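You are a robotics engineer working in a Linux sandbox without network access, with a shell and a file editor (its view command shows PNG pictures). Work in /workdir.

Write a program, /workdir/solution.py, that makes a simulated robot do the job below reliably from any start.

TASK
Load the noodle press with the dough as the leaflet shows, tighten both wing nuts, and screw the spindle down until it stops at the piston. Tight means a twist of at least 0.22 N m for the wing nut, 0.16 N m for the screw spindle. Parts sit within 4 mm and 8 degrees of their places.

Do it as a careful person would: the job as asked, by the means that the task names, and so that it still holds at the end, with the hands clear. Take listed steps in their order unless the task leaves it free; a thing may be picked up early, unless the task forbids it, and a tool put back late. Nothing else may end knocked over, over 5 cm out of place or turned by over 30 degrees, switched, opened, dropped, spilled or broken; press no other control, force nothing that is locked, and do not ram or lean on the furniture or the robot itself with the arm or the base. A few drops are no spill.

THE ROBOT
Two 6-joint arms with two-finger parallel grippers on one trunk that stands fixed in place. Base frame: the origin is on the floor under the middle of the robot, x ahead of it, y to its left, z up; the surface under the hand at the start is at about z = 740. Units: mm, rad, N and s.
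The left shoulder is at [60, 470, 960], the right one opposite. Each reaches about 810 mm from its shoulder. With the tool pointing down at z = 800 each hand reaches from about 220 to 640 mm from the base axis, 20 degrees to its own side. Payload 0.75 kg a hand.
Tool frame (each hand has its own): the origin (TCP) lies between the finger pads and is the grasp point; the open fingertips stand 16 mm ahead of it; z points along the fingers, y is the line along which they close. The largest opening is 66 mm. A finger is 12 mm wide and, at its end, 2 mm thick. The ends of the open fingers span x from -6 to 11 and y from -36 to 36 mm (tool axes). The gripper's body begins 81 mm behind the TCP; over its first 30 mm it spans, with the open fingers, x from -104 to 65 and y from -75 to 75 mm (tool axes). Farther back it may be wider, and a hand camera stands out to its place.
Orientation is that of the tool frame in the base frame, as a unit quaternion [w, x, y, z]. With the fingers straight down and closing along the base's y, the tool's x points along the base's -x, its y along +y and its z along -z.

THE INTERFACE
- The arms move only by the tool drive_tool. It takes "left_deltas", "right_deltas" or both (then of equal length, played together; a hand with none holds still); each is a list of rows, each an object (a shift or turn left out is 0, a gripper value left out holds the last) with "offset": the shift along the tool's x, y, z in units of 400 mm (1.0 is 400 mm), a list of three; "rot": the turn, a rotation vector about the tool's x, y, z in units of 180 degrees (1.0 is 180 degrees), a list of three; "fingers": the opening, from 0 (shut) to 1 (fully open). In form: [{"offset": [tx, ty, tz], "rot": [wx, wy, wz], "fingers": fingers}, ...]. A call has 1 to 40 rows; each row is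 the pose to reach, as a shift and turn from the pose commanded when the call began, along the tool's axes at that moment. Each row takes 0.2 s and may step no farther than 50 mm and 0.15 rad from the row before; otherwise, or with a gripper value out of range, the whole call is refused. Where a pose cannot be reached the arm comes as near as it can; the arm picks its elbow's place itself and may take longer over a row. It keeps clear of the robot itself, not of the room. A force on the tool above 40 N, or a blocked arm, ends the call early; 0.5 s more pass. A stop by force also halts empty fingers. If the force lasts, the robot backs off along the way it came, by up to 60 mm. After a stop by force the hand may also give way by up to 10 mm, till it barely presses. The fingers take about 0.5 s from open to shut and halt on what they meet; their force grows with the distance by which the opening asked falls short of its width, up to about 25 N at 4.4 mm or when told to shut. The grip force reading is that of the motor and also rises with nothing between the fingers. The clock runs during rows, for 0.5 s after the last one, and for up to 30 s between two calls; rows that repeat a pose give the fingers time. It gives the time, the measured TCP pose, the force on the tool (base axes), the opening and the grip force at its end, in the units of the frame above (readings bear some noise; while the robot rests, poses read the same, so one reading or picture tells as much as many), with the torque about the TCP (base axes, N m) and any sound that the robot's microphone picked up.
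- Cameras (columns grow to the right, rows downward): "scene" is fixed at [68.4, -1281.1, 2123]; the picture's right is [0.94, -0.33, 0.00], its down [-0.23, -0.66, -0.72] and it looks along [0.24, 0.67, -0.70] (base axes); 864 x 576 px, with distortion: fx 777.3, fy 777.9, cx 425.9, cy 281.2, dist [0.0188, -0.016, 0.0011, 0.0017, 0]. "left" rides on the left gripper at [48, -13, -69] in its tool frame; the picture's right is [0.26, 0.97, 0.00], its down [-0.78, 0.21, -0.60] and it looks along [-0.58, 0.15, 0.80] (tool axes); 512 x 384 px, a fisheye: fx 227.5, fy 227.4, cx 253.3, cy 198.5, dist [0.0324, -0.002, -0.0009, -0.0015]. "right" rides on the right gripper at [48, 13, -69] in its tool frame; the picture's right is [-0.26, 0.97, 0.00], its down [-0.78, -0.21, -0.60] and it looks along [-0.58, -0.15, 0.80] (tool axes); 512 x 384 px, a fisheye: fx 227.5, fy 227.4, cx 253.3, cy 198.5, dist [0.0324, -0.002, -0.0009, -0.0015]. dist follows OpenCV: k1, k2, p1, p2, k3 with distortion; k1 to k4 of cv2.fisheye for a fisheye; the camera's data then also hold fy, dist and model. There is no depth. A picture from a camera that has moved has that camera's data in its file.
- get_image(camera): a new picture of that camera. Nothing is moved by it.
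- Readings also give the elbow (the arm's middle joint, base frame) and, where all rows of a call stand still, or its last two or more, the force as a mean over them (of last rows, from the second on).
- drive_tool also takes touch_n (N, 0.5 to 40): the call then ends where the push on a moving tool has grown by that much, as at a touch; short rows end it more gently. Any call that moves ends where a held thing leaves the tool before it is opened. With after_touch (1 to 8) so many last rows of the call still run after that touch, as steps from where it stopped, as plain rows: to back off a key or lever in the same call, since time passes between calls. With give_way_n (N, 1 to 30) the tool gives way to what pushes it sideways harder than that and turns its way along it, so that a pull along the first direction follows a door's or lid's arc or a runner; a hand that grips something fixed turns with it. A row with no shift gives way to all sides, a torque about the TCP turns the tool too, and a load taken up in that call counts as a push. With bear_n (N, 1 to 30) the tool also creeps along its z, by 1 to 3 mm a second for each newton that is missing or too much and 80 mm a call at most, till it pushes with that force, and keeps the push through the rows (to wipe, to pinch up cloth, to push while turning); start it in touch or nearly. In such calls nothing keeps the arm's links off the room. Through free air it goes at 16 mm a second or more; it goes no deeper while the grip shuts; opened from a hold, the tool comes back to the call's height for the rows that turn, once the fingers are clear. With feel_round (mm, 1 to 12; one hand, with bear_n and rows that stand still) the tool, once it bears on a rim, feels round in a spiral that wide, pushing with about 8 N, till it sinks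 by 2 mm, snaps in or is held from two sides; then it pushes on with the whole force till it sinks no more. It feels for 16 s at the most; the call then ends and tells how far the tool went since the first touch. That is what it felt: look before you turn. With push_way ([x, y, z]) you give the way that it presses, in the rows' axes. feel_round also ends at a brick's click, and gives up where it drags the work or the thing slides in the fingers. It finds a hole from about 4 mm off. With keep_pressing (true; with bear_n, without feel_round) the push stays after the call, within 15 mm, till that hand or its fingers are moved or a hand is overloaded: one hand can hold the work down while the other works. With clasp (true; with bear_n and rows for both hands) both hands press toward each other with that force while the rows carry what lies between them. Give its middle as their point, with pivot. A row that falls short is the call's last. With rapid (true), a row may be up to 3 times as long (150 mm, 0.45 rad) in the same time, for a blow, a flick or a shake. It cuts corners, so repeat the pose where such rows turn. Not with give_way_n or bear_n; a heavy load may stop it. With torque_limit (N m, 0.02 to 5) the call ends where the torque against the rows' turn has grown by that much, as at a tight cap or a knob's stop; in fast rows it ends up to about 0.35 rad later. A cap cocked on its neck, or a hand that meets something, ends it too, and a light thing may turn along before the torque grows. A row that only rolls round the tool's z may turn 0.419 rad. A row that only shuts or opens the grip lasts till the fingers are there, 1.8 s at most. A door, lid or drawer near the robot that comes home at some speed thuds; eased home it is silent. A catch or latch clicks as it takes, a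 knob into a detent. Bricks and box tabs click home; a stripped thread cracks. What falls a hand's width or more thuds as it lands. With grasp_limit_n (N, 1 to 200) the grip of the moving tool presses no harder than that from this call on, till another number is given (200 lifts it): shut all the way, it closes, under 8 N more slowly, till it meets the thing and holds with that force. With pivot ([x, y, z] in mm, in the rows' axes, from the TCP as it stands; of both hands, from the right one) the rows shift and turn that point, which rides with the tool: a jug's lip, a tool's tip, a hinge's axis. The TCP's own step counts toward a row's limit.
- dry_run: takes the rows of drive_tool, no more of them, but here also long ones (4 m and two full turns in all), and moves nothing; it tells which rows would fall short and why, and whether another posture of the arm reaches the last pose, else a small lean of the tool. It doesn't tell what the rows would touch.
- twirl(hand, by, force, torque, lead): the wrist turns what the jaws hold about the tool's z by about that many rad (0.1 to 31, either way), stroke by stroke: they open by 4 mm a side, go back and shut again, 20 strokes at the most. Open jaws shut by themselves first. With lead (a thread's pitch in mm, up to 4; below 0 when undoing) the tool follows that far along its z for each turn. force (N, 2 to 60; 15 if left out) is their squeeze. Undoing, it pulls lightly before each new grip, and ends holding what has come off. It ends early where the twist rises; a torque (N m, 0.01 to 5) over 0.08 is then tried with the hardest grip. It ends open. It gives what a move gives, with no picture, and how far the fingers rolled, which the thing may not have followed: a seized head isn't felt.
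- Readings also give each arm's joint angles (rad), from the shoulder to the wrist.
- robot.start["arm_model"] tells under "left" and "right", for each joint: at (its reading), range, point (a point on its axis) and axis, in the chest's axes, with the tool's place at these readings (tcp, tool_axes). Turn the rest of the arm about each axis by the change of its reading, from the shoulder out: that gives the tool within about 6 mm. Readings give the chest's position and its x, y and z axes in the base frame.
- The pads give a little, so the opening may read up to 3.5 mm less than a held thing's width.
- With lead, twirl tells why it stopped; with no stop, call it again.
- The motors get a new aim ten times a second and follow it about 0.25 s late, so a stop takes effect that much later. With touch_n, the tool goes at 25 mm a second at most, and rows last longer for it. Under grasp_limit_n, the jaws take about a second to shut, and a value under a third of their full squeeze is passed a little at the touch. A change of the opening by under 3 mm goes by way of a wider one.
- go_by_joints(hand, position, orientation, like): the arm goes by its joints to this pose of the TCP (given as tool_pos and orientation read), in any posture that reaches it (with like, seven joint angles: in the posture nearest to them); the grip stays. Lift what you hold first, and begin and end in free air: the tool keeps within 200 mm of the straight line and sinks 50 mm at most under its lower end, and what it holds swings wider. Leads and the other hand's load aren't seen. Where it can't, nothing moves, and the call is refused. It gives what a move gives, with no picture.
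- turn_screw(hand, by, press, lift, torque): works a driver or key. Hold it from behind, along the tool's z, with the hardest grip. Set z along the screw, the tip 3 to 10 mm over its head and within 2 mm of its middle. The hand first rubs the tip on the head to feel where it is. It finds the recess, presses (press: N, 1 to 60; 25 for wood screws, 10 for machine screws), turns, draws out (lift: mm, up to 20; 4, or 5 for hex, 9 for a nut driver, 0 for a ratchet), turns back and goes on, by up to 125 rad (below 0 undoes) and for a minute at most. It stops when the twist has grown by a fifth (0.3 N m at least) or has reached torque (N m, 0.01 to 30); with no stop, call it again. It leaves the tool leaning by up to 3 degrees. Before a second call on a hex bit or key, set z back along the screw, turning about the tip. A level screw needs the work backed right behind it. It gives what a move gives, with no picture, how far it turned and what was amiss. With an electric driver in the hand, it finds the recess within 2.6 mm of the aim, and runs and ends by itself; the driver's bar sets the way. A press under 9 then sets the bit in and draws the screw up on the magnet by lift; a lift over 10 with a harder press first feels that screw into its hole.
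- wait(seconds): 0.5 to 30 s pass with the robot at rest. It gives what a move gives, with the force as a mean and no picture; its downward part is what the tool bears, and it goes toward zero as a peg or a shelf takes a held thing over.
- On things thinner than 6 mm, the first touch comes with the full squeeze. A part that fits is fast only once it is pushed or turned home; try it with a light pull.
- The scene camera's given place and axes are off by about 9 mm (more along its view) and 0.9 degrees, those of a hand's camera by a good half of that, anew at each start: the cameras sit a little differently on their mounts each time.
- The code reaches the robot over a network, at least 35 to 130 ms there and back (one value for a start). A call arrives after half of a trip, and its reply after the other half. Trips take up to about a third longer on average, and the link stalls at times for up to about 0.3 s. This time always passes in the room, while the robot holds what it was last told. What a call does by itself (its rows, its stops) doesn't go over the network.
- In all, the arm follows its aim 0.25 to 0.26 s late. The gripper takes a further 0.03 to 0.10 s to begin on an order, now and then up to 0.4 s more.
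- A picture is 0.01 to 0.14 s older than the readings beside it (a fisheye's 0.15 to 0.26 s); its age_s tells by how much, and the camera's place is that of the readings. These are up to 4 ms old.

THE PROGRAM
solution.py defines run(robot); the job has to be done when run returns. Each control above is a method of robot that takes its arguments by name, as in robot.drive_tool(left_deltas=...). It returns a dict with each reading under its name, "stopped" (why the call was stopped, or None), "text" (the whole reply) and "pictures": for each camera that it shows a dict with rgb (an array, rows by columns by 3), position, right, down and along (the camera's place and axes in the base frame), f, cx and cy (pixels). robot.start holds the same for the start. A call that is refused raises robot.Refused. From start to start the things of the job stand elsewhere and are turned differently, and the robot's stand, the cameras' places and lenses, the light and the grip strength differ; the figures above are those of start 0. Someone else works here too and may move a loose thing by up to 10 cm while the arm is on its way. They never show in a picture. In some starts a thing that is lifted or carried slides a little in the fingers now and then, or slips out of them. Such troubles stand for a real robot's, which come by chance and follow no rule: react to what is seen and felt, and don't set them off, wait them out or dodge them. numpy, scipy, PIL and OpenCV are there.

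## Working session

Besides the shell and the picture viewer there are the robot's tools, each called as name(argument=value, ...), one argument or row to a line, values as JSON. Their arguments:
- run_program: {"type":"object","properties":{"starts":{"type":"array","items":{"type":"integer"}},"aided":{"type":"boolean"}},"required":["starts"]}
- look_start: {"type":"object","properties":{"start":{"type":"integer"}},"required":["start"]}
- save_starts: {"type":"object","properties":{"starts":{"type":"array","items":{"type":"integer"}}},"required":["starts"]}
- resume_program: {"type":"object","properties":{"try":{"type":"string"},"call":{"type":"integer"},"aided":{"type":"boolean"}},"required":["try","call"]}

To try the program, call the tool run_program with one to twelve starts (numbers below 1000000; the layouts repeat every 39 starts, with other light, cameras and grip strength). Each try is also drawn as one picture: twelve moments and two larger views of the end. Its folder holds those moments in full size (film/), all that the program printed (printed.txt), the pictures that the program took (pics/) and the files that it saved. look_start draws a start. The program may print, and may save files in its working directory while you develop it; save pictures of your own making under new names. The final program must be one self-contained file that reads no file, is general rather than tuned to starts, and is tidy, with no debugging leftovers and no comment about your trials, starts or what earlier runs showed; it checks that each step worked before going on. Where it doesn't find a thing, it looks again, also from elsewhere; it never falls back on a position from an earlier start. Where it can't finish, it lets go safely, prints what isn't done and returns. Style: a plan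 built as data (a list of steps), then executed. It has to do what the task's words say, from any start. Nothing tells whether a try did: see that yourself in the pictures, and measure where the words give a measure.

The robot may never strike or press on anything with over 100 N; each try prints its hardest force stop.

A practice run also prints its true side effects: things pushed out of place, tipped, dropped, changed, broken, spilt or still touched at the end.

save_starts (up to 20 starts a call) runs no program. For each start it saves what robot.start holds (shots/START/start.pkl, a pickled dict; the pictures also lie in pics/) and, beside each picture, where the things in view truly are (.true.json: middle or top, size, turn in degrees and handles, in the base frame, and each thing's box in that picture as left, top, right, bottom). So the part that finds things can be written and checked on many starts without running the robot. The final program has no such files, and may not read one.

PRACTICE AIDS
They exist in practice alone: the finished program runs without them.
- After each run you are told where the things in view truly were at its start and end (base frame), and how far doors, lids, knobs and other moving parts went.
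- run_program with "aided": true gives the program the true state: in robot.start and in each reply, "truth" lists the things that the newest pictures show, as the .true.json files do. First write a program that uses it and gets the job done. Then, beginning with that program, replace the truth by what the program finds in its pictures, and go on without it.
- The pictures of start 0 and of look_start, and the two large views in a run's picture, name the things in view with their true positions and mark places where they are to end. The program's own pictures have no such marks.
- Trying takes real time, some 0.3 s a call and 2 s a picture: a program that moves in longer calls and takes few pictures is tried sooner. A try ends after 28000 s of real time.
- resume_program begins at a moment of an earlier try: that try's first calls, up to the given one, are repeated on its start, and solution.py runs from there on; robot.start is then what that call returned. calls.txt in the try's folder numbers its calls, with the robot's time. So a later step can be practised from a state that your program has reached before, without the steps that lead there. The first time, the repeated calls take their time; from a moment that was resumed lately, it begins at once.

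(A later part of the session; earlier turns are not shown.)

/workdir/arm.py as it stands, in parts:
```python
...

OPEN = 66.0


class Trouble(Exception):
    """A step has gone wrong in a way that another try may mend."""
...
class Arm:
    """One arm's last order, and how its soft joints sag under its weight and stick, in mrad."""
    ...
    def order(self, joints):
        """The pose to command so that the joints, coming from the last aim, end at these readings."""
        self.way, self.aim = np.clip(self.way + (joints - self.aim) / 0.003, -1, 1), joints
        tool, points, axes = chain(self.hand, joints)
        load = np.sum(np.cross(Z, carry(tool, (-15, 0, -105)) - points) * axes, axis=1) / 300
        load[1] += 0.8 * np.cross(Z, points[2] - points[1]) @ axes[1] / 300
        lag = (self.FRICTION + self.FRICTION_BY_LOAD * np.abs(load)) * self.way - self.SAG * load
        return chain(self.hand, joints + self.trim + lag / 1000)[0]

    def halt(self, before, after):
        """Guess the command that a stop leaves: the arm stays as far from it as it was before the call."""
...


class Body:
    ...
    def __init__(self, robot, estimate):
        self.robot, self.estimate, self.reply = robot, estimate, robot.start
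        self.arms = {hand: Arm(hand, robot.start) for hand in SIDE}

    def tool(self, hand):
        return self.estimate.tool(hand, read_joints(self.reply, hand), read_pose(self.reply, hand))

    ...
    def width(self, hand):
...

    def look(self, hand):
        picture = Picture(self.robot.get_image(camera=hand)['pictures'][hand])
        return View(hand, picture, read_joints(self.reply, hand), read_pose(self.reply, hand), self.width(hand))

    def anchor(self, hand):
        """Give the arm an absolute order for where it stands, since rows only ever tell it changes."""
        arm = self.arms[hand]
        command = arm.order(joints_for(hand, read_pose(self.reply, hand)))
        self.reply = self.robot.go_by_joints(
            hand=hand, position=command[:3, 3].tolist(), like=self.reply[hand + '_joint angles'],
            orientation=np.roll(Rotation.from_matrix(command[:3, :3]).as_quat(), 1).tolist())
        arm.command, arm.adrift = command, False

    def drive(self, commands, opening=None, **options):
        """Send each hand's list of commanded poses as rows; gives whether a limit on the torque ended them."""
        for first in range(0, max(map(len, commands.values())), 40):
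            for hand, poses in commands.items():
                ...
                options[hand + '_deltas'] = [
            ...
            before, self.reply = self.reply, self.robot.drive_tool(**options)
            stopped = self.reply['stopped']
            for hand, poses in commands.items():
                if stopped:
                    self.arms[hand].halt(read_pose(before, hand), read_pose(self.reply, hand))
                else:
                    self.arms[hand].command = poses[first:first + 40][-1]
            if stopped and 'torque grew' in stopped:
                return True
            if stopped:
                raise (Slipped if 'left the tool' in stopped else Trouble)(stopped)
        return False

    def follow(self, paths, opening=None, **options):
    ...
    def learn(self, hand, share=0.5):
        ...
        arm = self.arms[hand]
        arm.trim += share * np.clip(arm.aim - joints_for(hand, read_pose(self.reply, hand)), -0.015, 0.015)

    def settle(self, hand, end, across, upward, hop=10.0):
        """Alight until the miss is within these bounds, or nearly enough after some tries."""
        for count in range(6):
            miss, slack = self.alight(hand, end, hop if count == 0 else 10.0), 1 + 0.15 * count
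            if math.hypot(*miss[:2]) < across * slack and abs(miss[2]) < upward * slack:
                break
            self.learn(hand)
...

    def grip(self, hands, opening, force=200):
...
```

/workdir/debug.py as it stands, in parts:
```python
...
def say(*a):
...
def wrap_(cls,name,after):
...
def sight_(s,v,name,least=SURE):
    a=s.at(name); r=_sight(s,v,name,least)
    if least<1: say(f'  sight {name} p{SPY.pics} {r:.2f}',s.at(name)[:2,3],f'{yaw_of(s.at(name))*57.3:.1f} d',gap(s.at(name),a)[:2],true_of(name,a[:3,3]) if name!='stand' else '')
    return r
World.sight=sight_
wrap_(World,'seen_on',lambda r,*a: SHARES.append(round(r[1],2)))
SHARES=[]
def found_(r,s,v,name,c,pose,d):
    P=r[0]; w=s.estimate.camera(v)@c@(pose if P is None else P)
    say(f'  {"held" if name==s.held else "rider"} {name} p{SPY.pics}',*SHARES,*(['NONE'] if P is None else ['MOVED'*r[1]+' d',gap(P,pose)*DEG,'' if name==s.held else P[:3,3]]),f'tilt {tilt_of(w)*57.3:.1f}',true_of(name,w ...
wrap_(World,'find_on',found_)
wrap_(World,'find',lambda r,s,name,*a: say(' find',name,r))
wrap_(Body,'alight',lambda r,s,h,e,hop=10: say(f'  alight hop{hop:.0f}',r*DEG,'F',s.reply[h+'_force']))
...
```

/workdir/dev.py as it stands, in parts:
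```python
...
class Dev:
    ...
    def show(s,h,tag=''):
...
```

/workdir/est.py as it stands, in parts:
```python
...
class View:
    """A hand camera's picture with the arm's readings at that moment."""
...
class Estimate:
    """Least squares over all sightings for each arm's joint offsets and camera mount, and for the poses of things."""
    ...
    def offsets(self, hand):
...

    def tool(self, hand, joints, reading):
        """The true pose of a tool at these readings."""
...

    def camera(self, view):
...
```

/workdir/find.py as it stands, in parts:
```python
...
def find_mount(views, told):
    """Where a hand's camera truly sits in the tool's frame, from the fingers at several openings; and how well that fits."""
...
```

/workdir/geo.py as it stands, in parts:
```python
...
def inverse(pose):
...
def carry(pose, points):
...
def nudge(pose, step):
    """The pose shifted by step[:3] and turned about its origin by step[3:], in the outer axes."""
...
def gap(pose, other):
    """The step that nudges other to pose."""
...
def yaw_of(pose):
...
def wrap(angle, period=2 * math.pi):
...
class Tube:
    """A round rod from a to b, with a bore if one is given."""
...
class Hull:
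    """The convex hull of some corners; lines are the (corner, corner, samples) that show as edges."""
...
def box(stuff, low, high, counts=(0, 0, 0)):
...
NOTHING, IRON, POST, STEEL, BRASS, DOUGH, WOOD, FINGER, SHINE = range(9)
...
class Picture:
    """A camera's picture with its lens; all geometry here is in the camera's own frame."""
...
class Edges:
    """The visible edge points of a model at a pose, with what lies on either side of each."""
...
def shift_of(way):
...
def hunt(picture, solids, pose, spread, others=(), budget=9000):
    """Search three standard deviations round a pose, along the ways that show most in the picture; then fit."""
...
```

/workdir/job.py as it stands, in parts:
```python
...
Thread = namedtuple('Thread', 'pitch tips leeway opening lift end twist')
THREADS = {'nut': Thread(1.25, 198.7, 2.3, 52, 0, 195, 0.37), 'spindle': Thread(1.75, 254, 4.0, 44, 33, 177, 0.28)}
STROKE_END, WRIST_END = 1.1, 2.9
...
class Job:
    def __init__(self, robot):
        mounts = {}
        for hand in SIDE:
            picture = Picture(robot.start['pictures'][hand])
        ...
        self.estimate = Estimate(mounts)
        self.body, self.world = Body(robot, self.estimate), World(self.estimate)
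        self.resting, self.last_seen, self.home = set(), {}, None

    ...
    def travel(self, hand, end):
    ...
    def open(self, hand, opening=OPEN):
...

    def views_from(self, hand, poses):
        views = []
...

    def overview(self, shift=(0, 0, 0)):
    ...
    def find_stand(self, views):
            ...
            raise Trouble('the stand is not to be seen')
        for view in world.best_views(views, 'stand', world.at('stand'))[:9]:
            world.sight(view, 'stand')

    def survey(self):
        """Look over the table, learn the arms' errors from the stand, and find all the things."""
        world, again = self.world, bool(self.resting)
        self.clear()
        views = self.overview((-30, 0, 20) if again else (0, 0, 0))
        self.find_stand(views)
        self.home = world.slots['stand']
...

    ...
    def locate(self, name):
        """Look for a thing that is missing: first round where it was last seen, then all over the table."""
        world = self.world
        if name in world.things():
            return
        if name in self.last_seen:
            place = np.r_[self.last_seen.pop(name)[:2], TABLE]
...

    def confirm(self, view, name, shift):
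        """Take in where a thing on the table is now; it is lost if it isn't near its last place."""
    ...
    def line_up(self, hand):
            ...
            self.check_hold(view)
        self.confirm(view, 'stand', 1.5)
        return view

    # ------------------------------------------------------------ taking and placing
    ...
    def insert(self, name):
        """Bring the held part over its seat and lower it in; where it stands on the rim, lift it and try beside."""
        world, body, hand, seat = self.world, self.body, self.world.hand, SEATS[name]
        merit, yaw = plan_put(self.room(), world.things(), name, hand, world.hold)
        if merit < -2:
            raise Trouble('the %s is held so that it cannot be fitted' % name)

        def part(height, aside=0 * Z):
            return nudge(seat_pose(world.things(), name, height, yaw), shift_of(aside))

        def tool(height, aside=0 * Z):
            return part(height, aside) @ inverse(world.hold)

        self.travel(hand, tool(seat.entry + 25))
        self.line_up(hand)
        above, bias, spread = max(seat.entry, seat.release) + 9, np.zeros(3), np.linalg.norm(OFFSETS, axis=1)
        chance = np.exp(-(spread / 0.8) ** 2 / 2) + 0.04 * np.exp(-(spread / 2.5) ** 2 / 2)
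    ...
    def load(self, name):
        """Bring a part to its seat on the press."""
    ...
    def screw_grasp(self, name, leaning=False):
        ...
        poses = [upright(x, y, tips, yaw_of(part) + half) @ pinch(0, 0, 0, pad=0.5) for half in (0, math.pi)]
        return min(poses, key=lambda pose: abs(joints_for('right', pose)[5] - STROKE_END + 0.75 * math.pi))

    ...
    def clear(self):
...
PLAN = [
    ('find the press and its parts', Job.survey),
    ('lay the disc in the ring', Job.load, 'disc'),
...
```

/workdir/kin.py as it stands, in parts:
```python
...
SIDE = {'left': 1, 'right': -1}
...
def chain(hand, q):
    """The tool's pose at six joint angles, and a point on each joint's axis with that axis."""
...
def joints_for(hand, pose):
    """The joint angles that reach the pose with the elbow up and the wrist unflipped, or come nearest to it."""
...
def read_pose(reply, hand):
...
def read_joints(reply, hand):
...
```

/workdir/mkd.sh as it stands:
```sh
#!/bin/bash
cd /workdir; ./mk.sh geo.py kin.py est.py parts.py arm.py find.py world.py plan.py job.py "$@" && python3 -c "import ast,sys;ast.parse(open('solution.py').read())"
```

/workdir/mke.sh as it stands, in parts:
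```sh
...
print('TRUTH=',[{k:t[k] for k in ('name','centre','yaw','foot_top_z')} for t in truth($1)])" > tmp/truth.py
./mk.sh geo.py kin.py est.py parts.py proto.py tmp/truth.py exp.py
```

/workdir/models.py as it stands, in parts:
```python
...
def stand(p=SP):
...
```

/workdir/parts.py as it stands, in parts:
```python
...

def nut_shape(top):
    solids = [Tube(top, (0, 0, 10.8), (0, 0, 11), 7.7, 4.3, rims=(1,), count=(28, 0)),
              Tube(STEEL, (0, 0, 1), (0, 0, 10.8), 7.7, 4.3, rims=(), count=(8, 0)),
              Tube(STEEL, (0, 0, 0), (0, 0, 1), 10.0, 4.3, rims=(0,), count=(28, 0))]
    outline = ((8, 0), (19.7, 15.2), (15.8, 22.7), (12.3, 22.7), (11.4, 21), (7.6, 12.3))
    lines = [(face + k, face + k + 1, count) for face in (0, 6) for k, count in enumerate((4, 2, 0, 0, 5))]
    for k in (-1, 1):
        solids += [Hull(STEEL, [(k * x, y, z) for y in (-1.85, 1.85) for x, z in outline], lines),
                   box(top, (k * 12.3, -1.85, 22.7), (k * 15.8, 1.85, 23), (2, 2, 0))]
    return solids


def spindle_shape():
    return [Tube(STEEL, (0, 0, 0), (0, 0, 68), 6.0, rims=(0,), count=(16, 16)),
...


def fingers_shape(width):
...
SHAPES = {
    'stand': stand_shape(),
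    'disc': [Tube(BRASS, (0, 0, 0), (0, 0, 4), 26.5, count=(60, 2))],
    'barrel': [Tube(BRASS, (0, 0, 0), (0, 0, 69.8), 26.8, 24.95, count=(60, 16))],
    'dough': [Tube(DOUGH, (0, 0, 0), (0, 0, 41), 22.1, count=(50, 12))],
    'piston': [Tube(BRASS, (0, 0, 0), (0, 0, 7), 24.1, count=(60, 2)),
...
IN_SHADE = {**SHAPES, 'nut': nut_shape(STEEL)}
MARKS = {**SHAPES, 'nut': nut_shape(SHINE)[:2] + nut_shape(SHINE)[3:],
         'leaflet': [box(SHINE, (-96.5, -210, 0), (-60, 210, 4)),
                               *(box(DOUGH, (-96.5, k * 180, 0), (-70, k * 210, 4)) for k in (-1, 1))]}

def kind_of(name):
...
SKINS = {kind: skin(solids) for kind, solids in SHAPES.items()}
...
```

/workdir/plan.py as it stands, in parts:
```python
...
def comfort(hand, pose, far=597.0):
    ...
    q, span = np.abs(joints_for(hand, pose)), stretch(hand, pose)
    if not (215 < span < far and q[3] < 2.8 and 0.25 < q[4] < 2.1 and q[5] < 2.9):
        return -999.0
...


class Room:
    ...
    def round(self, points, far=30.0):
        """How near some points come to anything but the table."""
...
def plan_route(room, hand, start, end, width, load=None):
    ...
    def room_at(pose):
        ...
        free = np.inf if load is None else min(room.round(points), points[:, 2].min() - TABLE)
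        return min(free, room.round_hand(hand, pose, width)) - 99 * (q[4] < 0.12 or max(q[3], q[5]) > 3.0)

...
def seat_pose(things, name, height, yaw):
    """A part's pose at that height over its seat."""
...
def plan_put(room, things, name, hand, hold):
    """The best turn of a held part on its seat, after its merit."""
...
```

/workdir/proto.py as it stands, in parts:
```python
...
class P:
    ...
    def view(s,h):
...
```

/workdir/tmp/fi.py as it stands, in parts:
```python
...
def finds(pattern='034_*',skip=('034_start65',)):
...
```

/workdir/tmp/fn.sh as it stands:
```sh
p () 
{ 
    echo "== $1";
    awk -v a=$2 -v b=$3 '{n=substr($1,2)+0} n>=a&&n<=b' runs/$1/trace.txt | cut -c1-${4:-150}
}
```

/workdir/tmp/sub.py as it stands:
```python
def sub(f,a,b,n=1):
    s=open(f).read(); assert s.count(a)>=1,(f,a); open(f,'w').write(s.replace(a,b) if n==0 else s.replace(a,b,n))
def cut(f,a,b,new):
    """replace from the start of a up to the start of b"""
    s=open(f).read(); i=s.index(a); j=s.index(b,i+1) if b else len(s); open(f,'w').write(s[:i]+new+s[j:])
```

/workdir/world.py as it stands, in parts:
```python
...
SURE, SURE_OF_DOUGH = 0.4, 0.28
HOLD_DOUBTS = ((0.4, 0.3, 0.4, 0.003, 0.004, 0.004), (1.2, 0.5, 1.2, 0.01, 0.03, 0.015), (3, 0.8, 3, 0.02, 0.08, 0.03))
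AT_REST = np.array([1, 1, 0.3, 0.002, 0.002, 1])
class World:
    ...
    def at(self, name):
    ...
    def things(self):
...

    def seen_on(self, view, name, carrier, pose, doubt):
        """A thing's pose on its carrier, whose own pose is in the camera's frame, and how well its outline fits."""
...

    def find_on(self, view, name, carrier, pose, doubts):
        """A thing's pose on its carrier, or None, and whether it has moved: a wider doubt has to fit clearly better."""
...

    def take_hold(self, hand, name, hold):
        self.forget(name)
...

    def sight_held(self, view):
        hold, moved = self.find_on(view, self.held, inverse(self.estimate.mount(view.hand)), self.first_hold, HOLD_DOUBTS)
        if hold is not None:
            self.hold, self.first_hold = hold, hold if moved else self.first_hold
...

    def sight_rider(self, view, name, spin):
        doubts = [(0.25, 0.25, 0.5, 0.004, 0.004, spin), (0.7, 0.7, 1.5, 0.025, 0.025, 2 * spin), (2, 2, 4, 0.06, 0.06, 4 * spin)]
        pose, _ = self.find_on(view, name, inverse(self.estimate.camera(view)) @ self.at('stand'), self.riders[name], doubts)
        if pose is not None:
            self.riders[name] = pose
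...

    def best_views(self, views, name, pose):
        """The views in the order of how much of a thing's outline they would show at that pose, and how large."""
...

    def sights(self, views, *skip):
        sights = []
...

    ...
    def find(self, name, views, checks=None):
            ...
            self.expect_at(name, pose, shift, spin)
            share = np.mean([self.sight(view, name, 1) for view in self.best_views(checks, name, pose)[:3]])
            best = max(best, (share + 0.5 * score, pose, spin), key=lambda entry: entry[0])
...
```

View /workdir/tmp/m.png

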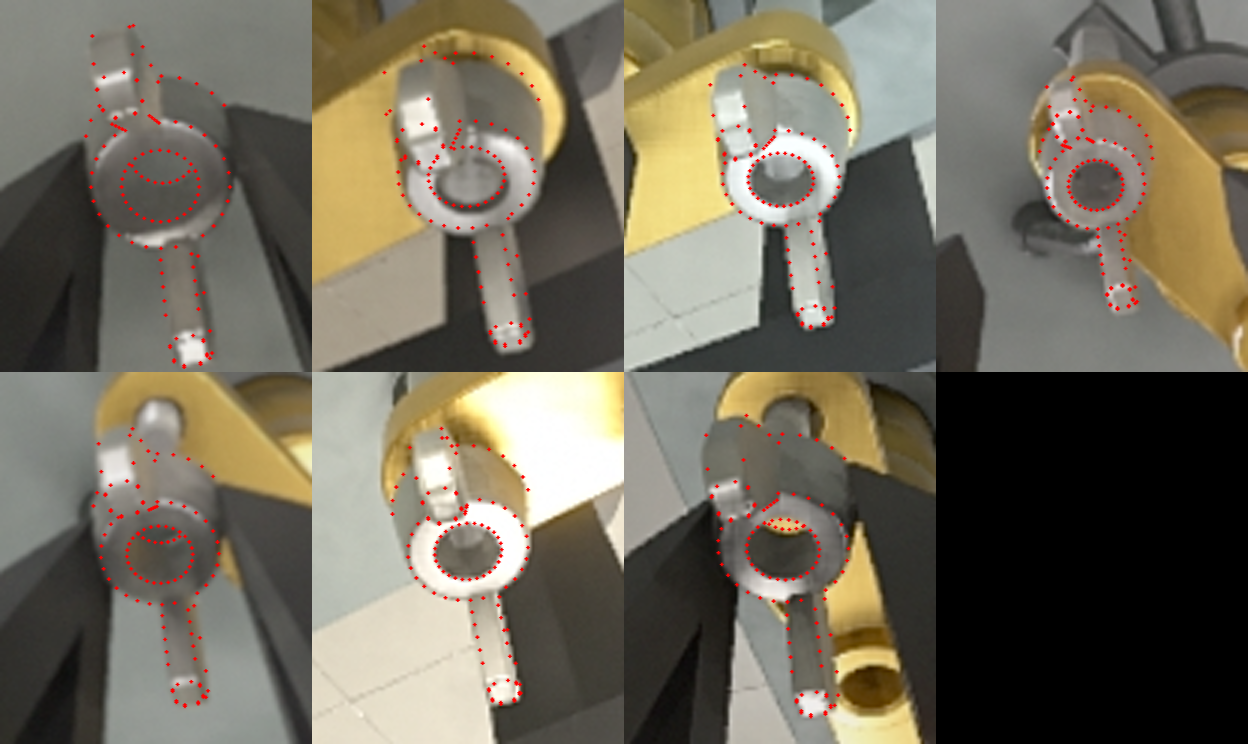

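```bash
cd /workdir && cat > tmp/e.py <<'E'
import sys; sys.path.insert(0,'tmp')
from sub import *
s=open('parts.py').read()
a=s.index("def nut_shape"); b=s.index("def spindle_shape")
s=s[:a]+'''def nut_shape(top):
    solids = [Tube(top, (0, 0, 11.7), (0, 0, 11.9), 7.85, 4.35, rims=(1,), count=(28, 0)),
              Tube(STEEL, (0, 0, 1), (0, 0, 11.7), 7.85, 4.35, rims=(), count=(8, 0)),
              Tube(STEEL, (0, 0, 0), (0, 0, 1), 9.9, 4.35, rims=(0,), count=(28, 0))]
    outline = ((8, 0), (20.15, 16.4), (16.15, 23.7), (12.25, 23.7), (11.35, 22), (7.6, 13.2))
    lines = [(face + k, face + k + 1, count) for face in (0, 6) for k, count in enumerate((4, 2, 0, 0, 5))]
    for k in (-1, 1):
        solids += [Hull(STEEL, [(k * x, y, z) for y in (-1.8, 1.8) for x, z in outline], lines),
                   box(top, (k * 12.25, -1.8, 23.7), (k * 16.15, 1.8, 24), (2, 2, 0))]
    return solids


'''+s[b:]
s=s.replace("""         'leaflet': [box(SHINE, (-96.5, -210, 0), (-60, 210, 4)),
                               *(box""","""         'leaflet': [box(SHINE, (-96.5, -210, 0), (-60, 210, 4)),
                     *(box""")
open('parts.py','w').write(s)
E
python3 tmp/e.py; cat > tmp/h1.py <<'E'
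import sys; sys.path.insert(0,'/workdir/tmp')
from fi import *
HALF=dict(disc=2,barrel=35,dough=22.5,piston=22.5,bar=10,nut=12,spindle=45.5)
def err(f,hold):
    P=f['cam']@f['carrier']@hold; t=f['truth']; k=kind_of(f['name'])
    st=[x for x in f['all'] if x['name']=='press stand']
    if not st or np.linalg.norm(P[:2,3]-f['stand'][:2,3])>75: return None
    a=math.radians(st[0]['yaw']+90); off=f['stand'][:2,3]-(np.array(st[0]['centre'][:2])-24.2*np.array([math.cos(a),math.sin(a)]))
    return carry(P,Z*HALF[k])-np.array(t['centre'])-[*off,0]
def see(f,pic,doubt):
    g=f['carrier']@f['pose']; A=g[:3,:3]; sp=block_diag(A,A); sp[:3,3:]=np.cross(A.T,g[:3,3]-carry(f['carrier'],(4,0,8))).T
    s,sh,_=hunt(pic,IN_SHADE[kind_of(f['name'])],g,sp*doubt,f['others']()); return inverse(f['carrier'])@s,sh
H=[(0.4,0.25,0.4,0.003,0.004,0.004),(0.5,0.25,3.0,0.008,0.03,0.04),(2.5,0.4,3.0,0.03,0.06,0.05)]
if __name__=='__main__':
  R=[]
  for f in finds():
    if not f['held'] or not f['truth']: continue
    if err(f,f['pose']) is None and f['p']!=15: continue
    pic=f['pic'](); rs=[see(f,pic,np.array(h)) for h in H]
    R.append((f['run'],f['p'],f['name'],f['truth']['tilt'],err(f,f['pose']),None if f['got'] is None else err(f,f['got']),[(s,err(f,h),gap(h,f['pose'])) for h,s in rs]))
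  pickle.dump(R,open('tmp/h1.pkl','wb'))
E
python3 tmp/h1.py; cat > tmp/h2.py <<'E'
import pickle,numpy as np
np.set_printoptions(precision=1, suppress=True, linewidth=220)
R=[r for r in pickle.load(open('tmp/h1.pkl','rb')) if r[4] is not None]
n=lambda e: np.hypot(*e[:2])
for kind in ('disc','barrel','dough','piston','bar','nut','spindle'):
    S=[r for r in R if r[2].split()[0]==kind and r[5] is not None]
    print(kind,len(S),'xy rms prior %.2f old %.2f'%tuple(np.sqrt(np.mean([[n(r[4])**2,n(r[5])**2] for r in S],0))),'H',np.sqrt(np.mean([[n(h[1])**2 for h in r[6]] for r in S],0)).round(2).tolist(),'z mean',np.mean([[h[1][2] for h in r[6]] for r in S],0).round(2).tolist())
for r in R:
    sh=[h[0] for h in r[6]]
    if max(sh[1:])>sh[0]+.06: print(r[0],r[1],r[2],'tilt',r[3],*[f"{h[0]:.2f} {h[1]}" for h in r[6]])
E
python3 tmp/h2.py
```

```text
disc 14 xy rms prior 2.73 old 2.78 H [2.78, 2.78, 2.95] z mean [0.41, 0.31, 0.32]
barrel 18 xy rms prior 0.84 old 0.83 H [0.82, 0.83, 0.84] z mean [0.05, 0.17, 0.19]
dough 18 xy rms prior 1.34 old 1.19 H [1.2, 1.23, 1.22] z mean [1.04, 0.64, 0.68]
piston 18 xy rms prior 1.27 old 1.21 H [1.21, 1.16, 1.29] z mean [0.48, 0.66, 0.81]
bar 18 xy rms prior 1.67 old 1.81 H [1.81, 1.82, 1.74] z mean [-0.36, -0.34, -0.31]
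nut 40 xy rms prior 1.21 old 1.12 H [1.15, 1.25, 1.15] z mean [0.76, 0.08, -0.12]
spindle 19 xy rms prior 1.62 old 1.67 H [1.64, 1.7, 2.19] z mean [-0.39, -0.8, -0.71]
42 29 dough tilt 1 0.48 [-1.1 -1.2 -0.2] 0.64 [-1.  -1.6  0.2] 0.58 [-1.  -2.   0.5]
42 31 dough tilt 2 0.40 [-1.2 -1.1 -0.1] 0.60 [-1.1 -1.7  0.4] 0.64 [-1.1 -1.7  0.4]
42 37 piston tilt 1 0.65 [-0.9 -0.5  1.7] 0.70 [-0.6 -0.9 -0.5] 0.71 [-0.7 -1.  -0.4]
42 38 piston tilt 0 0.65 [-1.2 -0.8  2.8] 0.70 [-1.2 -0.8  3.4] 0.71 [-1.6 -0.4  0.3]
42 59 nut 1 tilt 1 0.63 [-0.7  1.4  0.3] 0.76 [-0.7  1.2 -0.3] 0.74 [-0.7  1.2 -0.2]
42 85 spindle tilt 1 0.61 [ 0.1 -2.2 -2.7] 0.69 [ 0.3 -2.4 -2.6] 0.71 [-1.1 -3.6 -2.4]
48 31 dough tilt 0 0.49 [ 0.6 -0.5 -0.2] 0.63 [ 0.6 -0.6  0.1] 0.73 [ 0.7 -0.6 -0. ]
51 29 dough tilt 1 0.37 [-0.1 -0.3  0.1] 0.54 [-0.1 -0.6  1.9] 0.52 [-0.1 -0.7  1.6]
51 30 dough tilt 1 0.42 [-0.1 -0.5  1.7] 0.55 [-0.1 -0.9  1.9] 0.57 [-0.1 -0.8  1.9]
51 31 dough tilt 1 0.43 [ 0.1 -0.2  1.6] 0.55 [ 0.1 -0.9  2.2] 0.55 [ 0.  -0.9  2.1]
52 30 dough tilt 0 0.32 [0.1 1.3 3.7] 0.37 [-0.4  0.2 -0.5] 0.41 [ 0.7  0.2 -0. ]
52 31 dough tilt 2 0.36 [ 1.2 -2.   0.8] 0.47 [ 0.8 -0.8  0.9] 0.48 [ 0.7 -0.7  0.7]
52 37 piston tilt 0 0.73 [-0.6 -0.1 -0.5] 0.80 [-0.4  0.1  0.7] 0.82 [-0.3  0.2  1. ]
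64 16 disc tilt 3 0.88 [-0.9 -0.1 -0.8] 0.96 [-0.9 -0.1 -1.1] 0.98 [-0.9 -0.  -1.1]
64 30 dough tilt 1 0.65 [-0.3 -0.1  1.4] 0.67 [-0.3 -0.3  1.3] 0.75 [-0.3 -0.6  1. ]
64 55 nut 1 tilt 3 0.40 [ 1.9 -0.7  5.9] 0.70 [ 1.7 -0.9 -0.9] 0.70 [ 1.7 -0.8 -0.6]
64 59 nut 1 tilt 1 0.67 [-0.3  0.7  3.5] 0.75 [ 0.1 -0.4  0.3] 0.75 [ 0.2 -0.6 -0.3]
64 60 nut 1 tilt 0 0.51 [-0.7  1.8 10.7] 0.57 [-1.   1.5  5.3] 0.66 [-0.  -0.6  0.2]
64 61 nut 1 tilt 0 0.64 [-0.1 -0.2  1.8] 0.70 [ 0.2 -0.9 -0.8] 0.71 [-0.  -0.5  0.9]
64 72 nut 2 tilt 0 0.67 [-0.4 -0.5  0.3] 0.73 [-0.4 -0.5  0.2] 0.73 [-0.4 -0.5  0.3]
64 73 nut 2 tilt 1 0.63 [-0.5 -0.2 -0.1] 0.70 [-0.6 -0.2 -0.2] 0.69 [-0.6 -0.1 -0.2]
64 90 spindle tilt 0 0.20 [0.5 0.8 2.2] 0.72 [ 0.3 -0.1 -1.5] 0.72 [ 0.3 -0.2 -1.6]
68 24 barrel tilt 1 0.53 [-0.2 -0.2  0.2] 0.65 [-0.2 -0.2 -0.1] 0.66 [-0.1 -0.2 -0.2]
68 37 piston tilt 0 0.83 [-0.5 -0.1  0.1] 0.89 [-0.8 -0.5  0.7] 0.91 [-0.8 -0.6  0.7]
68 86 spindle tilt 1 0.16 [-0.6 -0.4  0.2] 0.57 [-0.6 -1.2 -2.7] 0.62 [-1.8  1.  -0.2]
68 87 spindle tilt 1 0.16 [-0.5 -0.8  0.4] 0.58 [-0.6 -1.5 -2.4] 0.60 [-1.4  0.3 -0.4]
68 89 spindle tilt 1 0.67 [-1.  -1.1 -0.7] 0.70 [-1.4 -0.9 -0.5] 0.75 [-2.8 -2.5 -0.7]
```

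```bash
cd /workdir && cat > tmp/s10.py <<'E'
import pickle,numpy as np
np.set_printoptions(precision=2,suppress=True,linewidth=200)
L=pickle.load(open('runs/034_start68/log.pkl','rb'))
for k in (381,385,387,391,393,395,396,397,399,400):
    n,kw,r=L[k]; print(k,n,len(kw.get('left_deltas',[])),r['left_tool_pos'],np.array(r['left_joint angles']),r['stopped'])
print([k for k in L[399][2]])
E
python3 tmp/s10.py; grep -h "^39[5-9]\|^400" runs/034_start68/calls.txt | cut -c1-200
```

```text
395 740.1 s drive_tool
396 741.3 s drive_tool
397 742.9 s drive_tool
398 743.0 s get_image
399 744.7 s drive_tool
400 749.6 s drive_toolTraceback (most recent call last):
  File "/workdir/tmp/s10.py", line 5, in <module>
    n,kw,r=L[k]; print(k,n,len(kw.get('left_deltas',[])),r['left_tool_pos'],np.array(r['left_joint angles']),r['stopped'])
                                                         ~^^^^^^^^^^^^^^^^^
KeyError: 'left_tool_pos'
```

```bash
cd /workdir && sed -i 's/(381,385,387,391,393,395,396,397,399,400)/(382,385,387,391,393,395,396,397,399,400)/' tmp/s10.py && python3 tmp/s10.py
```

```text
382 drive_tool 11 [585.0, 246.6, 815.8] [ 0.47  0.64  0.    1.85 -2.6   0.36 -0.32] None
385 drive_tool 5 [583.9, 245.2, 850.4] [ 0.47  0.55  0.    1.86 -2.47  0.29 -0.47] None
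387 drive_tool 18 [427.1, -128.6, 1037.5] [ 1.06  0.7   0.    0.86 -0.23  0.63 -2.77] None
391 drive_tool 8 [430.1, -128.6, 1026.8] [ 1.02  0.68  0.    0.96 -0.01  0.49 -3.05] None
393 drive_tool 7 [429.1, -128.9, 1008.2] [ 1.02  0.69  0.    1.01 -0.02  0.43 -3.05] None
395 drive_tool 3 [429.4, -128.8, 1007.7] [ 1.02  0.69  0.    1.01 -0.02  0.43 -3.05] None
396 drive_tool 2 [429.5, -129.0, 1007.3] [ 1.02  0.69  0.    1.01 -0.02  0.42 -3.05] None
397 drive_tool 5 [427.9, -128.1, 1046.7] [ 1.02  0.67  0.    0.92 -0.01  0.54 -3.05] None
399 drive_tool 25 [429.9, -122.8, 1045.9] [ 1.02  0.66  0.    0.93 -0.05  0.55 -3.05] None
400 drive_tool 0 [431.6, -121.0, 1046.0] [ 1.02  0.66  0.    0.94 -0.05  0.55 -3.05] None
['stopped', 'time', 'left_tool_pos', 'left_orientation', 'left_force', 'left_wrist_torque', 'left_grip_width', 'left_finger_force', 'left_joint angles', 'left_elbow', 'left hand out of reach, approached as far as the arm can', 'right_tool_pos', 'right_orientation', 'right_force', 'right_wrist_torque', 'right_grip_width', 'right_finger_force', 'right_joint angles', 'right_elbow', "left joints allow a turn about the tool's z of", 'chest position', 'chest axes', 'truth', 'pictures']
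```

```bash
cd /workdir && . tmp/fn.sh; p 034_start64 370 384; p 034_start64 412 420; python3 tmp/v.py 034_start64 11 85,90 1.25
```

```text
== 034_start64
#370 t668   alight hop10 [ 0.3  0.1 -1.3 -0.2  0.2 -0.4] F [-1.1, -1.0, 0.7]
#371 t670   grip [(17.5, 12.6)] F [[-2.3, -3.2, 0.7]]
#372 t674   roll 3.15 stop True T [0.13, -0.02, -0.13] F [-0.5, -0.2, -0.6] miss [ 0. -0. -0.] w 17.4
#373 t675   grip [(16.9, 22.1)] F [[-1.6, 0.3, -2.2]]
#374 t675   roll 0.12 stop False T [0.1, 0.17, 0.41] F [1.9, 0.5, 2.4] miss [-0.3  0.  -0. ] w 16.8
#375 t676   roll 0.03 stop False T [-0.03, 0.08, 0.5] F [1.9, 0.7, 2.4] miss [-0.4  0.2 -0. ] w 16.8
#379 t680   sight stand p81 0.78 [ 412.2 -127.2] 0.7 d [1.6 0.3] 
#379 t680   rider nut 2 p81 0.46 0.69 0.63 MOVED d [-0.5  0.1  2.7 -0.2  0.9 28.2] [ -0.5 -57.9 197.7] tilt 0.9 TRUE [415.0, -185.0] z195.0 yaw42.0 ti
#379 t680 STEP 11 set the spindle into the bar
#379 t680  plan spindle left merit 6.9 lean -49 side 0 yaw 110
#384 t691   sight spindle p82 0.61 [537.2 164.7] 176.0 d [-1.   0.3] TRUE [539.0, 165.0] z0.0 yaw-4.0 tilt0
== 034_start64
#412 t754   held spindle p91 0.72 0.71 0.71  d [-0.3  0.3 -0.1  0.1 -0.2 -0.4]  tilt 0.4 TRUE [419.0, -125.0] z200.0 yaw-69.0 tilt1
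#416 t758   sight stand p92 0.50 [ 415.2 -126. ] 1.6 d [-1.3  0.7] 
#416 t758   rider spindle p92 0.64 0.75 0.77 MOVED d [ 1.   0.1 -1.6  1.4 -0.6 -1.7] [  0.4  -0.1 186.4] tilt 1.4 TRUE [417.0, -127.0] z188.0 yaw-69.0
#416 t758 STEP 12 screw the spindle down to the piston
#420 t769   sight stand p93 0.74 [ 415.4 -126.3] 1.9 d [ 0.1 -0.2] 
#420 t769   rider spindle p93 0.69 0.75 0.74  d [-0.3  0.5  1.1 -0.6 -0.4 -0.4] [  0.1   0.4 187.5] tilt 1.2 TRUE [417.0, -127.0] z188.0 yaw-69.0 tilt
```

View /workdir/tmp/m.png

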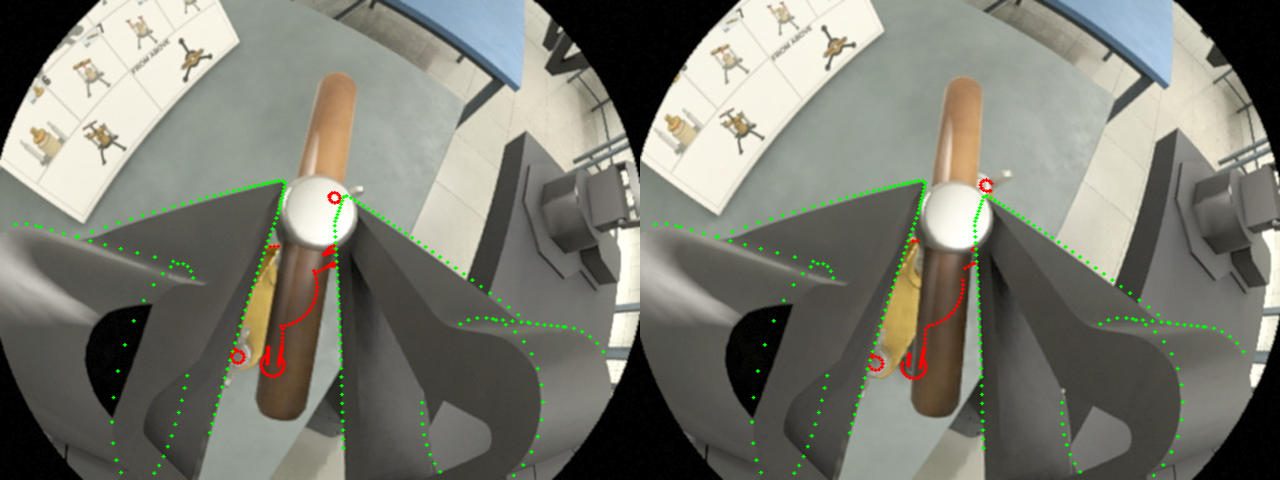

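```bash
cd /workdir && cat > tmp/h3.py <<'E'
import sys; sys.path.insert(0,'/workdir/tmp')
from fi import *
last=None; out={}
for f in finds(skip=()):
    if not f['held'] or f['got'] is None: continue
    P=f['cam']@f['carrier']@f['got']
    if np.linalg.norm(P[:2,3]-f['stand'][:2,3])>75 or (f['run'],f['name'])==last: continue
    last=(f['run'],f['name']); pic=f['pic'](); tool=f['cam']@f['carrier']; row=[]
    side=tool[:3,1]; fwd=np.cross(side,Z)
    for d in (0*Z,45*side,-45*side,45*fwd,-45*fwd):
        cam=nudge(f['cam'],shift_of(d)); mv=inverse(cam)@f['cam']
        oth=[(SHAPES[k],mv@p) for k,p in f['scene'] if k!='stand']+[(fingers_shape(f['width']),f['m']),(SHAPES[kind_of(f['name'])],f['carrier']@f['got'])]
        row.append(len(Edges(pic,SHAPES['stand'],inverse(cam)@f['stand'],oth).points))
    out.setdefault(kind_of(f['name']),[]).append(f"{f['run']}:{row[0]}/{max(row)}@{np.argmax(row)}")
for k,v in out.items(): print(k,*v)
E
python3 tmp/h3.py
```

```text
disc 42:160/252@1 48:185/296@4 51:194/258@3 52:218/285@1 64:119/251@4 65:282/359@3 66:300/368@4 68:144/260@4
barrel 42:329/363@3 48:154/212@2 51:331/362@3 52:330/407@3 64:116/158@2 65:312/312@0 68:76/109@2
dough 42:298/298@0 48:315/315@0 51:302/302@0 52:284/284@0 64:223/236@2 65:303/303@0 68:205/248@2
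piston 42:244/354@3 48:322/381@3 51:263/305@2 52:352/391@3 64:150/225@3 65:236/283@3 68:153/205@3
bar 42:140/143@2 48:184/233@2 51:155/169@2 52:181/203@2 64:136/157@1 65:144/216@2 68:75/201@1
nut 42:208/235@2 42:235/276@1 48:227/227@0 48:256/288@1 51:117/241@2 51:238/276@1 52:211/236@2 52:237/281@1 64:244/273@2 64:240/282@1 65:223/223@0 65:252/288@1 68:253/267@1 68:255/293@1
spindle 42:114/128@3 48:69/126@3 51:116/131@1 52:90/137@1 64:44/100@1 65:93/102@3 68:86/93@1
```

```bash
cd /workdir && cat > tmp/e.py <<'E'
import sys; sys.path.insert(0,'tmp')
from sub import *
def between_(f,a,b,new):
    s=open(f).read(); i=s.index(a); j=s.index(b,i); open(f,'w').write(s[:i]+new+s[j:])
# ---- world
between_('world.py','HOLD_DOUBTS','AT_REST','''HOLD_DOUBTS = ((0.4, 0.25, 0.4, 0.003, 0.004, 0.004), (0.5, 0.25, 3, 0.008, 0.03, 0.04), (2.5, 0.4, 3, 0.03, 0.06, 0.05))
''')
between_('world.py','    def seen_on','    def take_hold','''    def find_on(self, view, name, carrier, pose, pivot, doubts):
        """A thing's pose on its carrier, or None, and whether it has moved: a wider doubt has to fit clearly better.

        The carrier's pose is in the camera's frame; the doubts are along the thing's own axes, and about the pivot.
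        """
        guess, scene = carrier @ pose, self.scene(view, name)
        spread = block_diag(guess[:3, :3], guess[:3, :3])
        spread[:3, 3:] = np.cross(guess[:3, :3].T, guess[:3, 3] - carry(carrier, pivot)).T
        best, least, moved = None, SURE_OF_DOUGH if name == 'dough' else SURE, False
        for count, doubt in enumerate(doubts):
            seen, share, _ = hunt(view.picture, IN_SHADE[kind_of(name)], guess, spread * doubt, scene)
            if share > least:
                best, moved = inverse(carrier) @ seen, count > 0
            least = max(least + 0.03 * (best is not None), share + 0.065 + 0.03 * count)
            if least > 0.87:
                break
        return best, moved

''')
sub('world.py','''        hold, moved = self.find_on(view, self.held, inverse(self.estimate.mount(view.hand)), self.first_hold, HOLD_DOUBTS)
''','''        tool = inverse(self.estimate.mount(view.hand))
        hold, moved = self.find_on(view, self.held, tool, self.first_hold, (4, 0, 8), HOLD_DOUBTS)
''')
sub('world.py','''        pose, _ = self.find_on(view, name, inverse(self.estimate.camera(view)) @ self.at('stand'), self.riders[name], doubts)
''','''        stand, pose = inverse(self.estimate.camera(view)) @ self.at('stand'), self.riders[name]
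        pose, _ = self.find_on(view, name, stand, pose, pose[:3, 3], doubts)
''')
between_('world.py','    def best_views','    def sights','''    def shown(self, view, name):
        """How many points of a thing's outline a view should show."""
        seen = inverse(self.estimate.camera(view)) @ self.at(name)
        return len(Edges(view.picture, SHAPES[kind_of(name)], seen, self.scene(view, name)).points)

    def best_views(self, views, name):
        """The views in the order of how much of a thing's outline they should show, and how large."""
        return sorted(views, key=lambda view: -self.shown(view, name) / np.linalg.norm(
            gap(self.estimate.camera(view), self.at(name))[:3]))

''')
s=open('world.py').read().replace('best_views(checks, name, pose)','best_views(checks, name)'); open('world.py','w').write(s)
sub('job.py',"world.best_views(views, 'stand', world.at('stand'))","world.best_views(views, 'stand')")
# ---- est
sub('est.py','''    def tool(self, hand, joints, reading):''','''    def set_mount(self, hand, pose):
        self.anchors[self.mount_slot[hand]] = pose

    def tool(self, hand, joints, reading):''')
# ---- arm
sub('arm.py','''        self.way, self.aim = np.clip(self.way + (joints - self.aim) / 0.003, -1, 1), joints
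''','''        joints = np.clip(self.aim + wrap(joints - self.aim), -JOINT_END, JOINT_END)
        self.way, self.aim = np.clip(self.way + (joints - self.aim) / 0.003, -1, 1), joints
''')
sub('arm.py','OPEN = 66.0\n','OPEN, JOINT_END = 66.0, 2.93\n')
sub('arm.py','''        self.arms = {hand: Arm(hand, robot.start) for hand in SIDE}
''','''        self.arms = {hand: Arm(hand, robot.start) for hand in SIDE}
        self.first_views = {hand: self.view_of(hand, robot.start) for hand in SIDE}
''')
between_('arm.py','    def look(self, hand):','    def anchor','''    def view_of(self, hand, reply):
        picture = Picture(reply['pictures'][hand])
        return View(hand, picture, read_joints(self.reply, hand), read_pose(self.reply, hand), self.width(hand))

    def look(self, hand):
        return self.view_of(hand, self.robot.get_image(camera=hand))

    def imagine(self, hand, pose):
        """A view as it would be from a true pose, but for the picture's colours."""
        joints = joints_for(hand, pose) - self.estimate.offsets(hand)
        return View(hand, self.first_views[hand].picture, joints, chain(hand, joints)[0], self.width(hand))

''')
between_('arm.py','''            stopped = self.reply['stopped']
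''','''            if stopped and 'torque grew' ''','''            stopped = self.reply['stopped']
            for hand, poses in commands.items():
                arm, last = self.arms[hand], poses[first:first + 40][-1]
                if hand + ' hand out of reach' in self.reply['text']:
                    arm.adrift = True
                    if np.linalg.norm(gap(read_pose(self.reply, hand), last)[:3]) > 30:
                        stopped = stopped or 'the %s hand falls short' % hand
                if stopped:
                    arm.halt(read_pose(before, hand), read_pose(self.reply, hand))
                else:
                    arm.command = last
''')
sub('arm.py','''        arm.trim += share * np.clip(arm.aim - joints_for(hand, read_pose(self.reply, hand)), -0.015, 0.015)
''','''        short = np.clip(arm.aim - joints_for(hand, read_pose(self.reply, hand)), -0.015, 0.015)
        arm.trim = np.clip(arm.trim + share * short, -0.014, 0.014)
''')
sub('arm.py','''        """Alight until the miss is within these bounds, or nearly enough after some tries."""''','''        """Alight until the miss is within these bounds, or nearly enough after some tries, or the hand rests on something."""''')
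sub('arm.py','''            if math.hypot(*miss[:2]) < across * slack and abs(miss[2]) < upward * slack:
''','''            if (math.hypot(*miss[:2]) < across * slack and abs(miss[2]) < upward * slack) or self.reply[hand + '_force'][2] > 11:
''')
# ---- plan
sub('plan.py','q[3] < 2.8 and 0.25 < q[4] < 2.1 and q[5] < 2.9','q[3] < 2.72 and 0.25 < q[4] < 2.1 and q[5] < 2.72')
sub('plan.py','max(q[3], q[5]) > 3.0','max(q[3], q[5]) > 2.9')
# ---- job
between_('job.py','        mounts = {}\n','        self.body, self.world','''        self.told = {hand: inverse(read_pose(robot.start, hand)) @ Picture(robot.start['pictures'][hand]).told for hand in SIDE}
        self.estimate = Estimate(self.told)
''')
sub('job.py','''    def views_from(self''','''    def find_cameras(self):
        """See where each hand's camera sits, from the fingers wide open and half shut."""
        body = self.body
        body.grip(SIDE, 32)
        narrow = {hand: body.look(hand) for hand in SIDE}
        body.grip(SIDE, OPEN)
        for hand in SIDE:
            wide = body.look(hand) if self.resting else body.first_views[hand]
            mount, share = find_mount([wide, narrow[hand]], inverse(self.told[hand]))
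            if share < SURE:
                self.clear()
                raise Trouble('the fingers of the %s hand are not to be made out' % hand)
            self.estimate.set_mount(hand, mount)

    def views_from(self''')
sub('job.py',"""    ('find the press and its parts', Job.survey),""","""    ('find where the cameras sit on the hands', Job.find_cameras),
    ('find the press and its parts', Job.survey),""")
sub('job.py','''        self.confirm(view, 'stand', 1.5)
        return view
''','''        if self.world.shown(view, 'stand') > 60:
            self.confirm(view, 'stand', 1.5)
        return view

    def vantage(self, hand, pose):
        """A pose over the press; or one beside it, if from there the fingers and their load hide less of the stand."""
        def shown(option):
            return world.shown(self.body.imagine(hand, option), 'stand')

        world, room = self.world, self.room()
        if shown(pose) > 85:
            return pose
        ways = [k * way for way in (pose[:3, 1], np.cross(pose[:3, 1], Z)) for k in (-45, 45)]
        return max([pose] + [option for option in (nudge(pose, shift_of(way + 15 * Z)) for way in ways)
                             if room.merit(hand, [option], self.body.width(hand)) > 7
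                             and room.round(carry(option @ world.hold, SKINS[kind_of(world.held)])) > 12], key=shown)
''')
sub('job.py','''        def part(height, aside=0 * Z):
            return nudge(seat_pose(world.things(), name, height, yaw), shift_of(aside))
''','''        def part(height, aside=0 * Z):
            slip = 0 if name == 'bar' else yaw_of(inverse(planned) @ world.hold)
            return nudge(seat_pose(world.things(), name, height, yaw + slip), shift_of(aside))
''')
sub('job.py','''        merit, yaw = plan_put(self.room(), world.things(), name, hand, world.hold)
''','''        planned = world.hold
        merit, yaw = plan_put(self.room(), world.things(), name, hand, planned)
''')
sub('job.py','''        self.travel(hand, tool(seat.entry + 25))
        self.line_up(hand)
''','''        over = tool(seat.entry + 25)
        lookout = self.vantage(hand, over)
        self.travel(hand, lookout)
        self.line_up(hand)
        if lookout is not over:
            self.travel(hand, tool(seat.entry + 25))
''')
sub('job.py',"Thread(1.25, 198.7, 2.3,","Thread(1.25, 200.0, 2.3,")
sub('job.py','''        return min(poses, key=lambda pose: abs(joints_for('right', pose)[5] - STROKE_END + 0.75 * math.pi))''','''        best_start = STROKE_END - 0.75 * math.pi + self.estimate.offsets('right')[5]
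        return min(poses, key=lambda pose: abs(joints_for('right', pose)[5] - best_start))''')
sub('job.py',"        world, again = self.world, bool(self.resting)\n        self.clear()\n        views = self.overview((-30, 0, 20) if again else (0, 0, 0))\n","        world = self.world\n        self.clear()\n        views = self.overview((-30, 0, 20) if world.slots else (0, 0, 0))\n")
# ---- debug
sub('debug.py',"wrap_(World,'seen_on',lambda r,*a: SHARES.append(round(r[1],2)))","wrap_(None,'hunt',lambda r,*a: SHARES.append(round(r[1],2)))")
sub('debug.py',"def found_(r,s,v,name,c,pose,d):","def found_(r,s,v,name,c,pose,pv,d):")
sub('debug.py',"    if least<1: say(","    SHARES.clear()\n    if least<1: say(")
sub('debug.py',"wrap_(World,'find',","wrap_(None,'find_mount',lambda r,*a: say(' mount',r[0][:3,3],round(r[1],2)))\nwrap_(World,'find',")
E
python3 tmp/e.py && ./mkd.sh debug.py && cat tmp/p.py | head -40
```

```text
import sys; sys.path.insert(0,'/workdir')
from off import *
from plan import *
def layout(s):
    T=truths(f'x_start{s}'); T={k.replace('nut','nut '):v for k,v in T.items()}
    if 'leaflet' in T: T['leaflet']=T['leaflet']@upright(0,0,0,math.pi/2)
    if 'block' not in T:
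        c=(T['disc'][:3,3]+T['spindle'][:3,3])/2; d=T['disc'][:3,3]-c; T['block']=upright(c[0],c[1],740,math.atan2(d[1],d[0]))
    return T
def desc(p):
    if p.hand is None: return 'NONE'
    z=p.grasp[:3,2]; return f"{p.hand[0]}{p.merit:.0f}/{math.degrees(math.atan2(z[0],-z[2])):.0f}"+(f"s{math.degrees(z[1]):.0f}" if abs(z[1])>.01 else '')
def load(T,n):
    p=plan_carry(T,n); o=desc(p)
    if p.hand:
        take=off_table(T[n]@upright(0,0,0,p.spin)@p.grasp); park=pointing((330,SIDE[p.hand]*380,1050),0); g=GRIPS[kind_of(n)]
        put=seat_pose(T,n,SEATS[n].entry+25,p.yaw)@p.grasp
        try:
            r1=plan_route(Room(T),p.hand,park,lifted(take,RISE),g.opening)
            r2=plan_route(Room(T,n),p.hand,lifted(take,RISE),put,g.width,carry(inverse(p.grasp),SKINS[kind_of(n)]))
            o+=f'({len(r2)},{max(q[2,3] for q in r2)-put[2,3]:.0f})'
        except Trouble as e: o+='(NOROUTE)'
    T[n]=seat_pose(T,n,SEATS[n].rest,p.yaw or 0); return o
if __name__=='__main__':
  for s in map(int,sys.argv[1:]):
    T=layout(s); t=time.time(); o=[str(s)]; R_=['disc','barrel','dough','piston']; home=T['stand']
    for n in R_: o.append(load(T,n))
    t1=time.time(); rest=['bar','nut 1','nut 2','spindle']; edge=home[0,3]-234; c,bl=plan_work_spot(T,R_,edge); t2=time.time()
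    if c:
        for n in bl:
            p=plan_carry(T,n); pl=plan_aside(T,n,'right',inverse(pinch(3,10,0)),edge,swept(c)); o.append(f"[{n} {desc(p)} {None if pl is None else pl[:2,3].round()}]"); T[n]=pl
        o.append(f"| {len(c)} {c[-1][0,3]-home[0,3]:.0f},{c[-1][1,3]-home[1,3]:.0f},{yaw_of(c[-1])*57.3:.0f} |"); T=with_stand_at(T,R_,c[-1])
        for n in rest: o.append(load(T,n))
        T['nut 1'][2,3]-=7;T['nut 2'][2,3]-=7;T['spindle'][2,3]-=11
        o.append('' if plan_holds(T,R_+rest,c[::-1]) else 'NOHOME')
    else: o.append('NO SPOT')
    print(' '.join(o),f't {t1-t:.0f} {t2-t1:.0f} {time.time()-t2:.0f}',flush=True)
```

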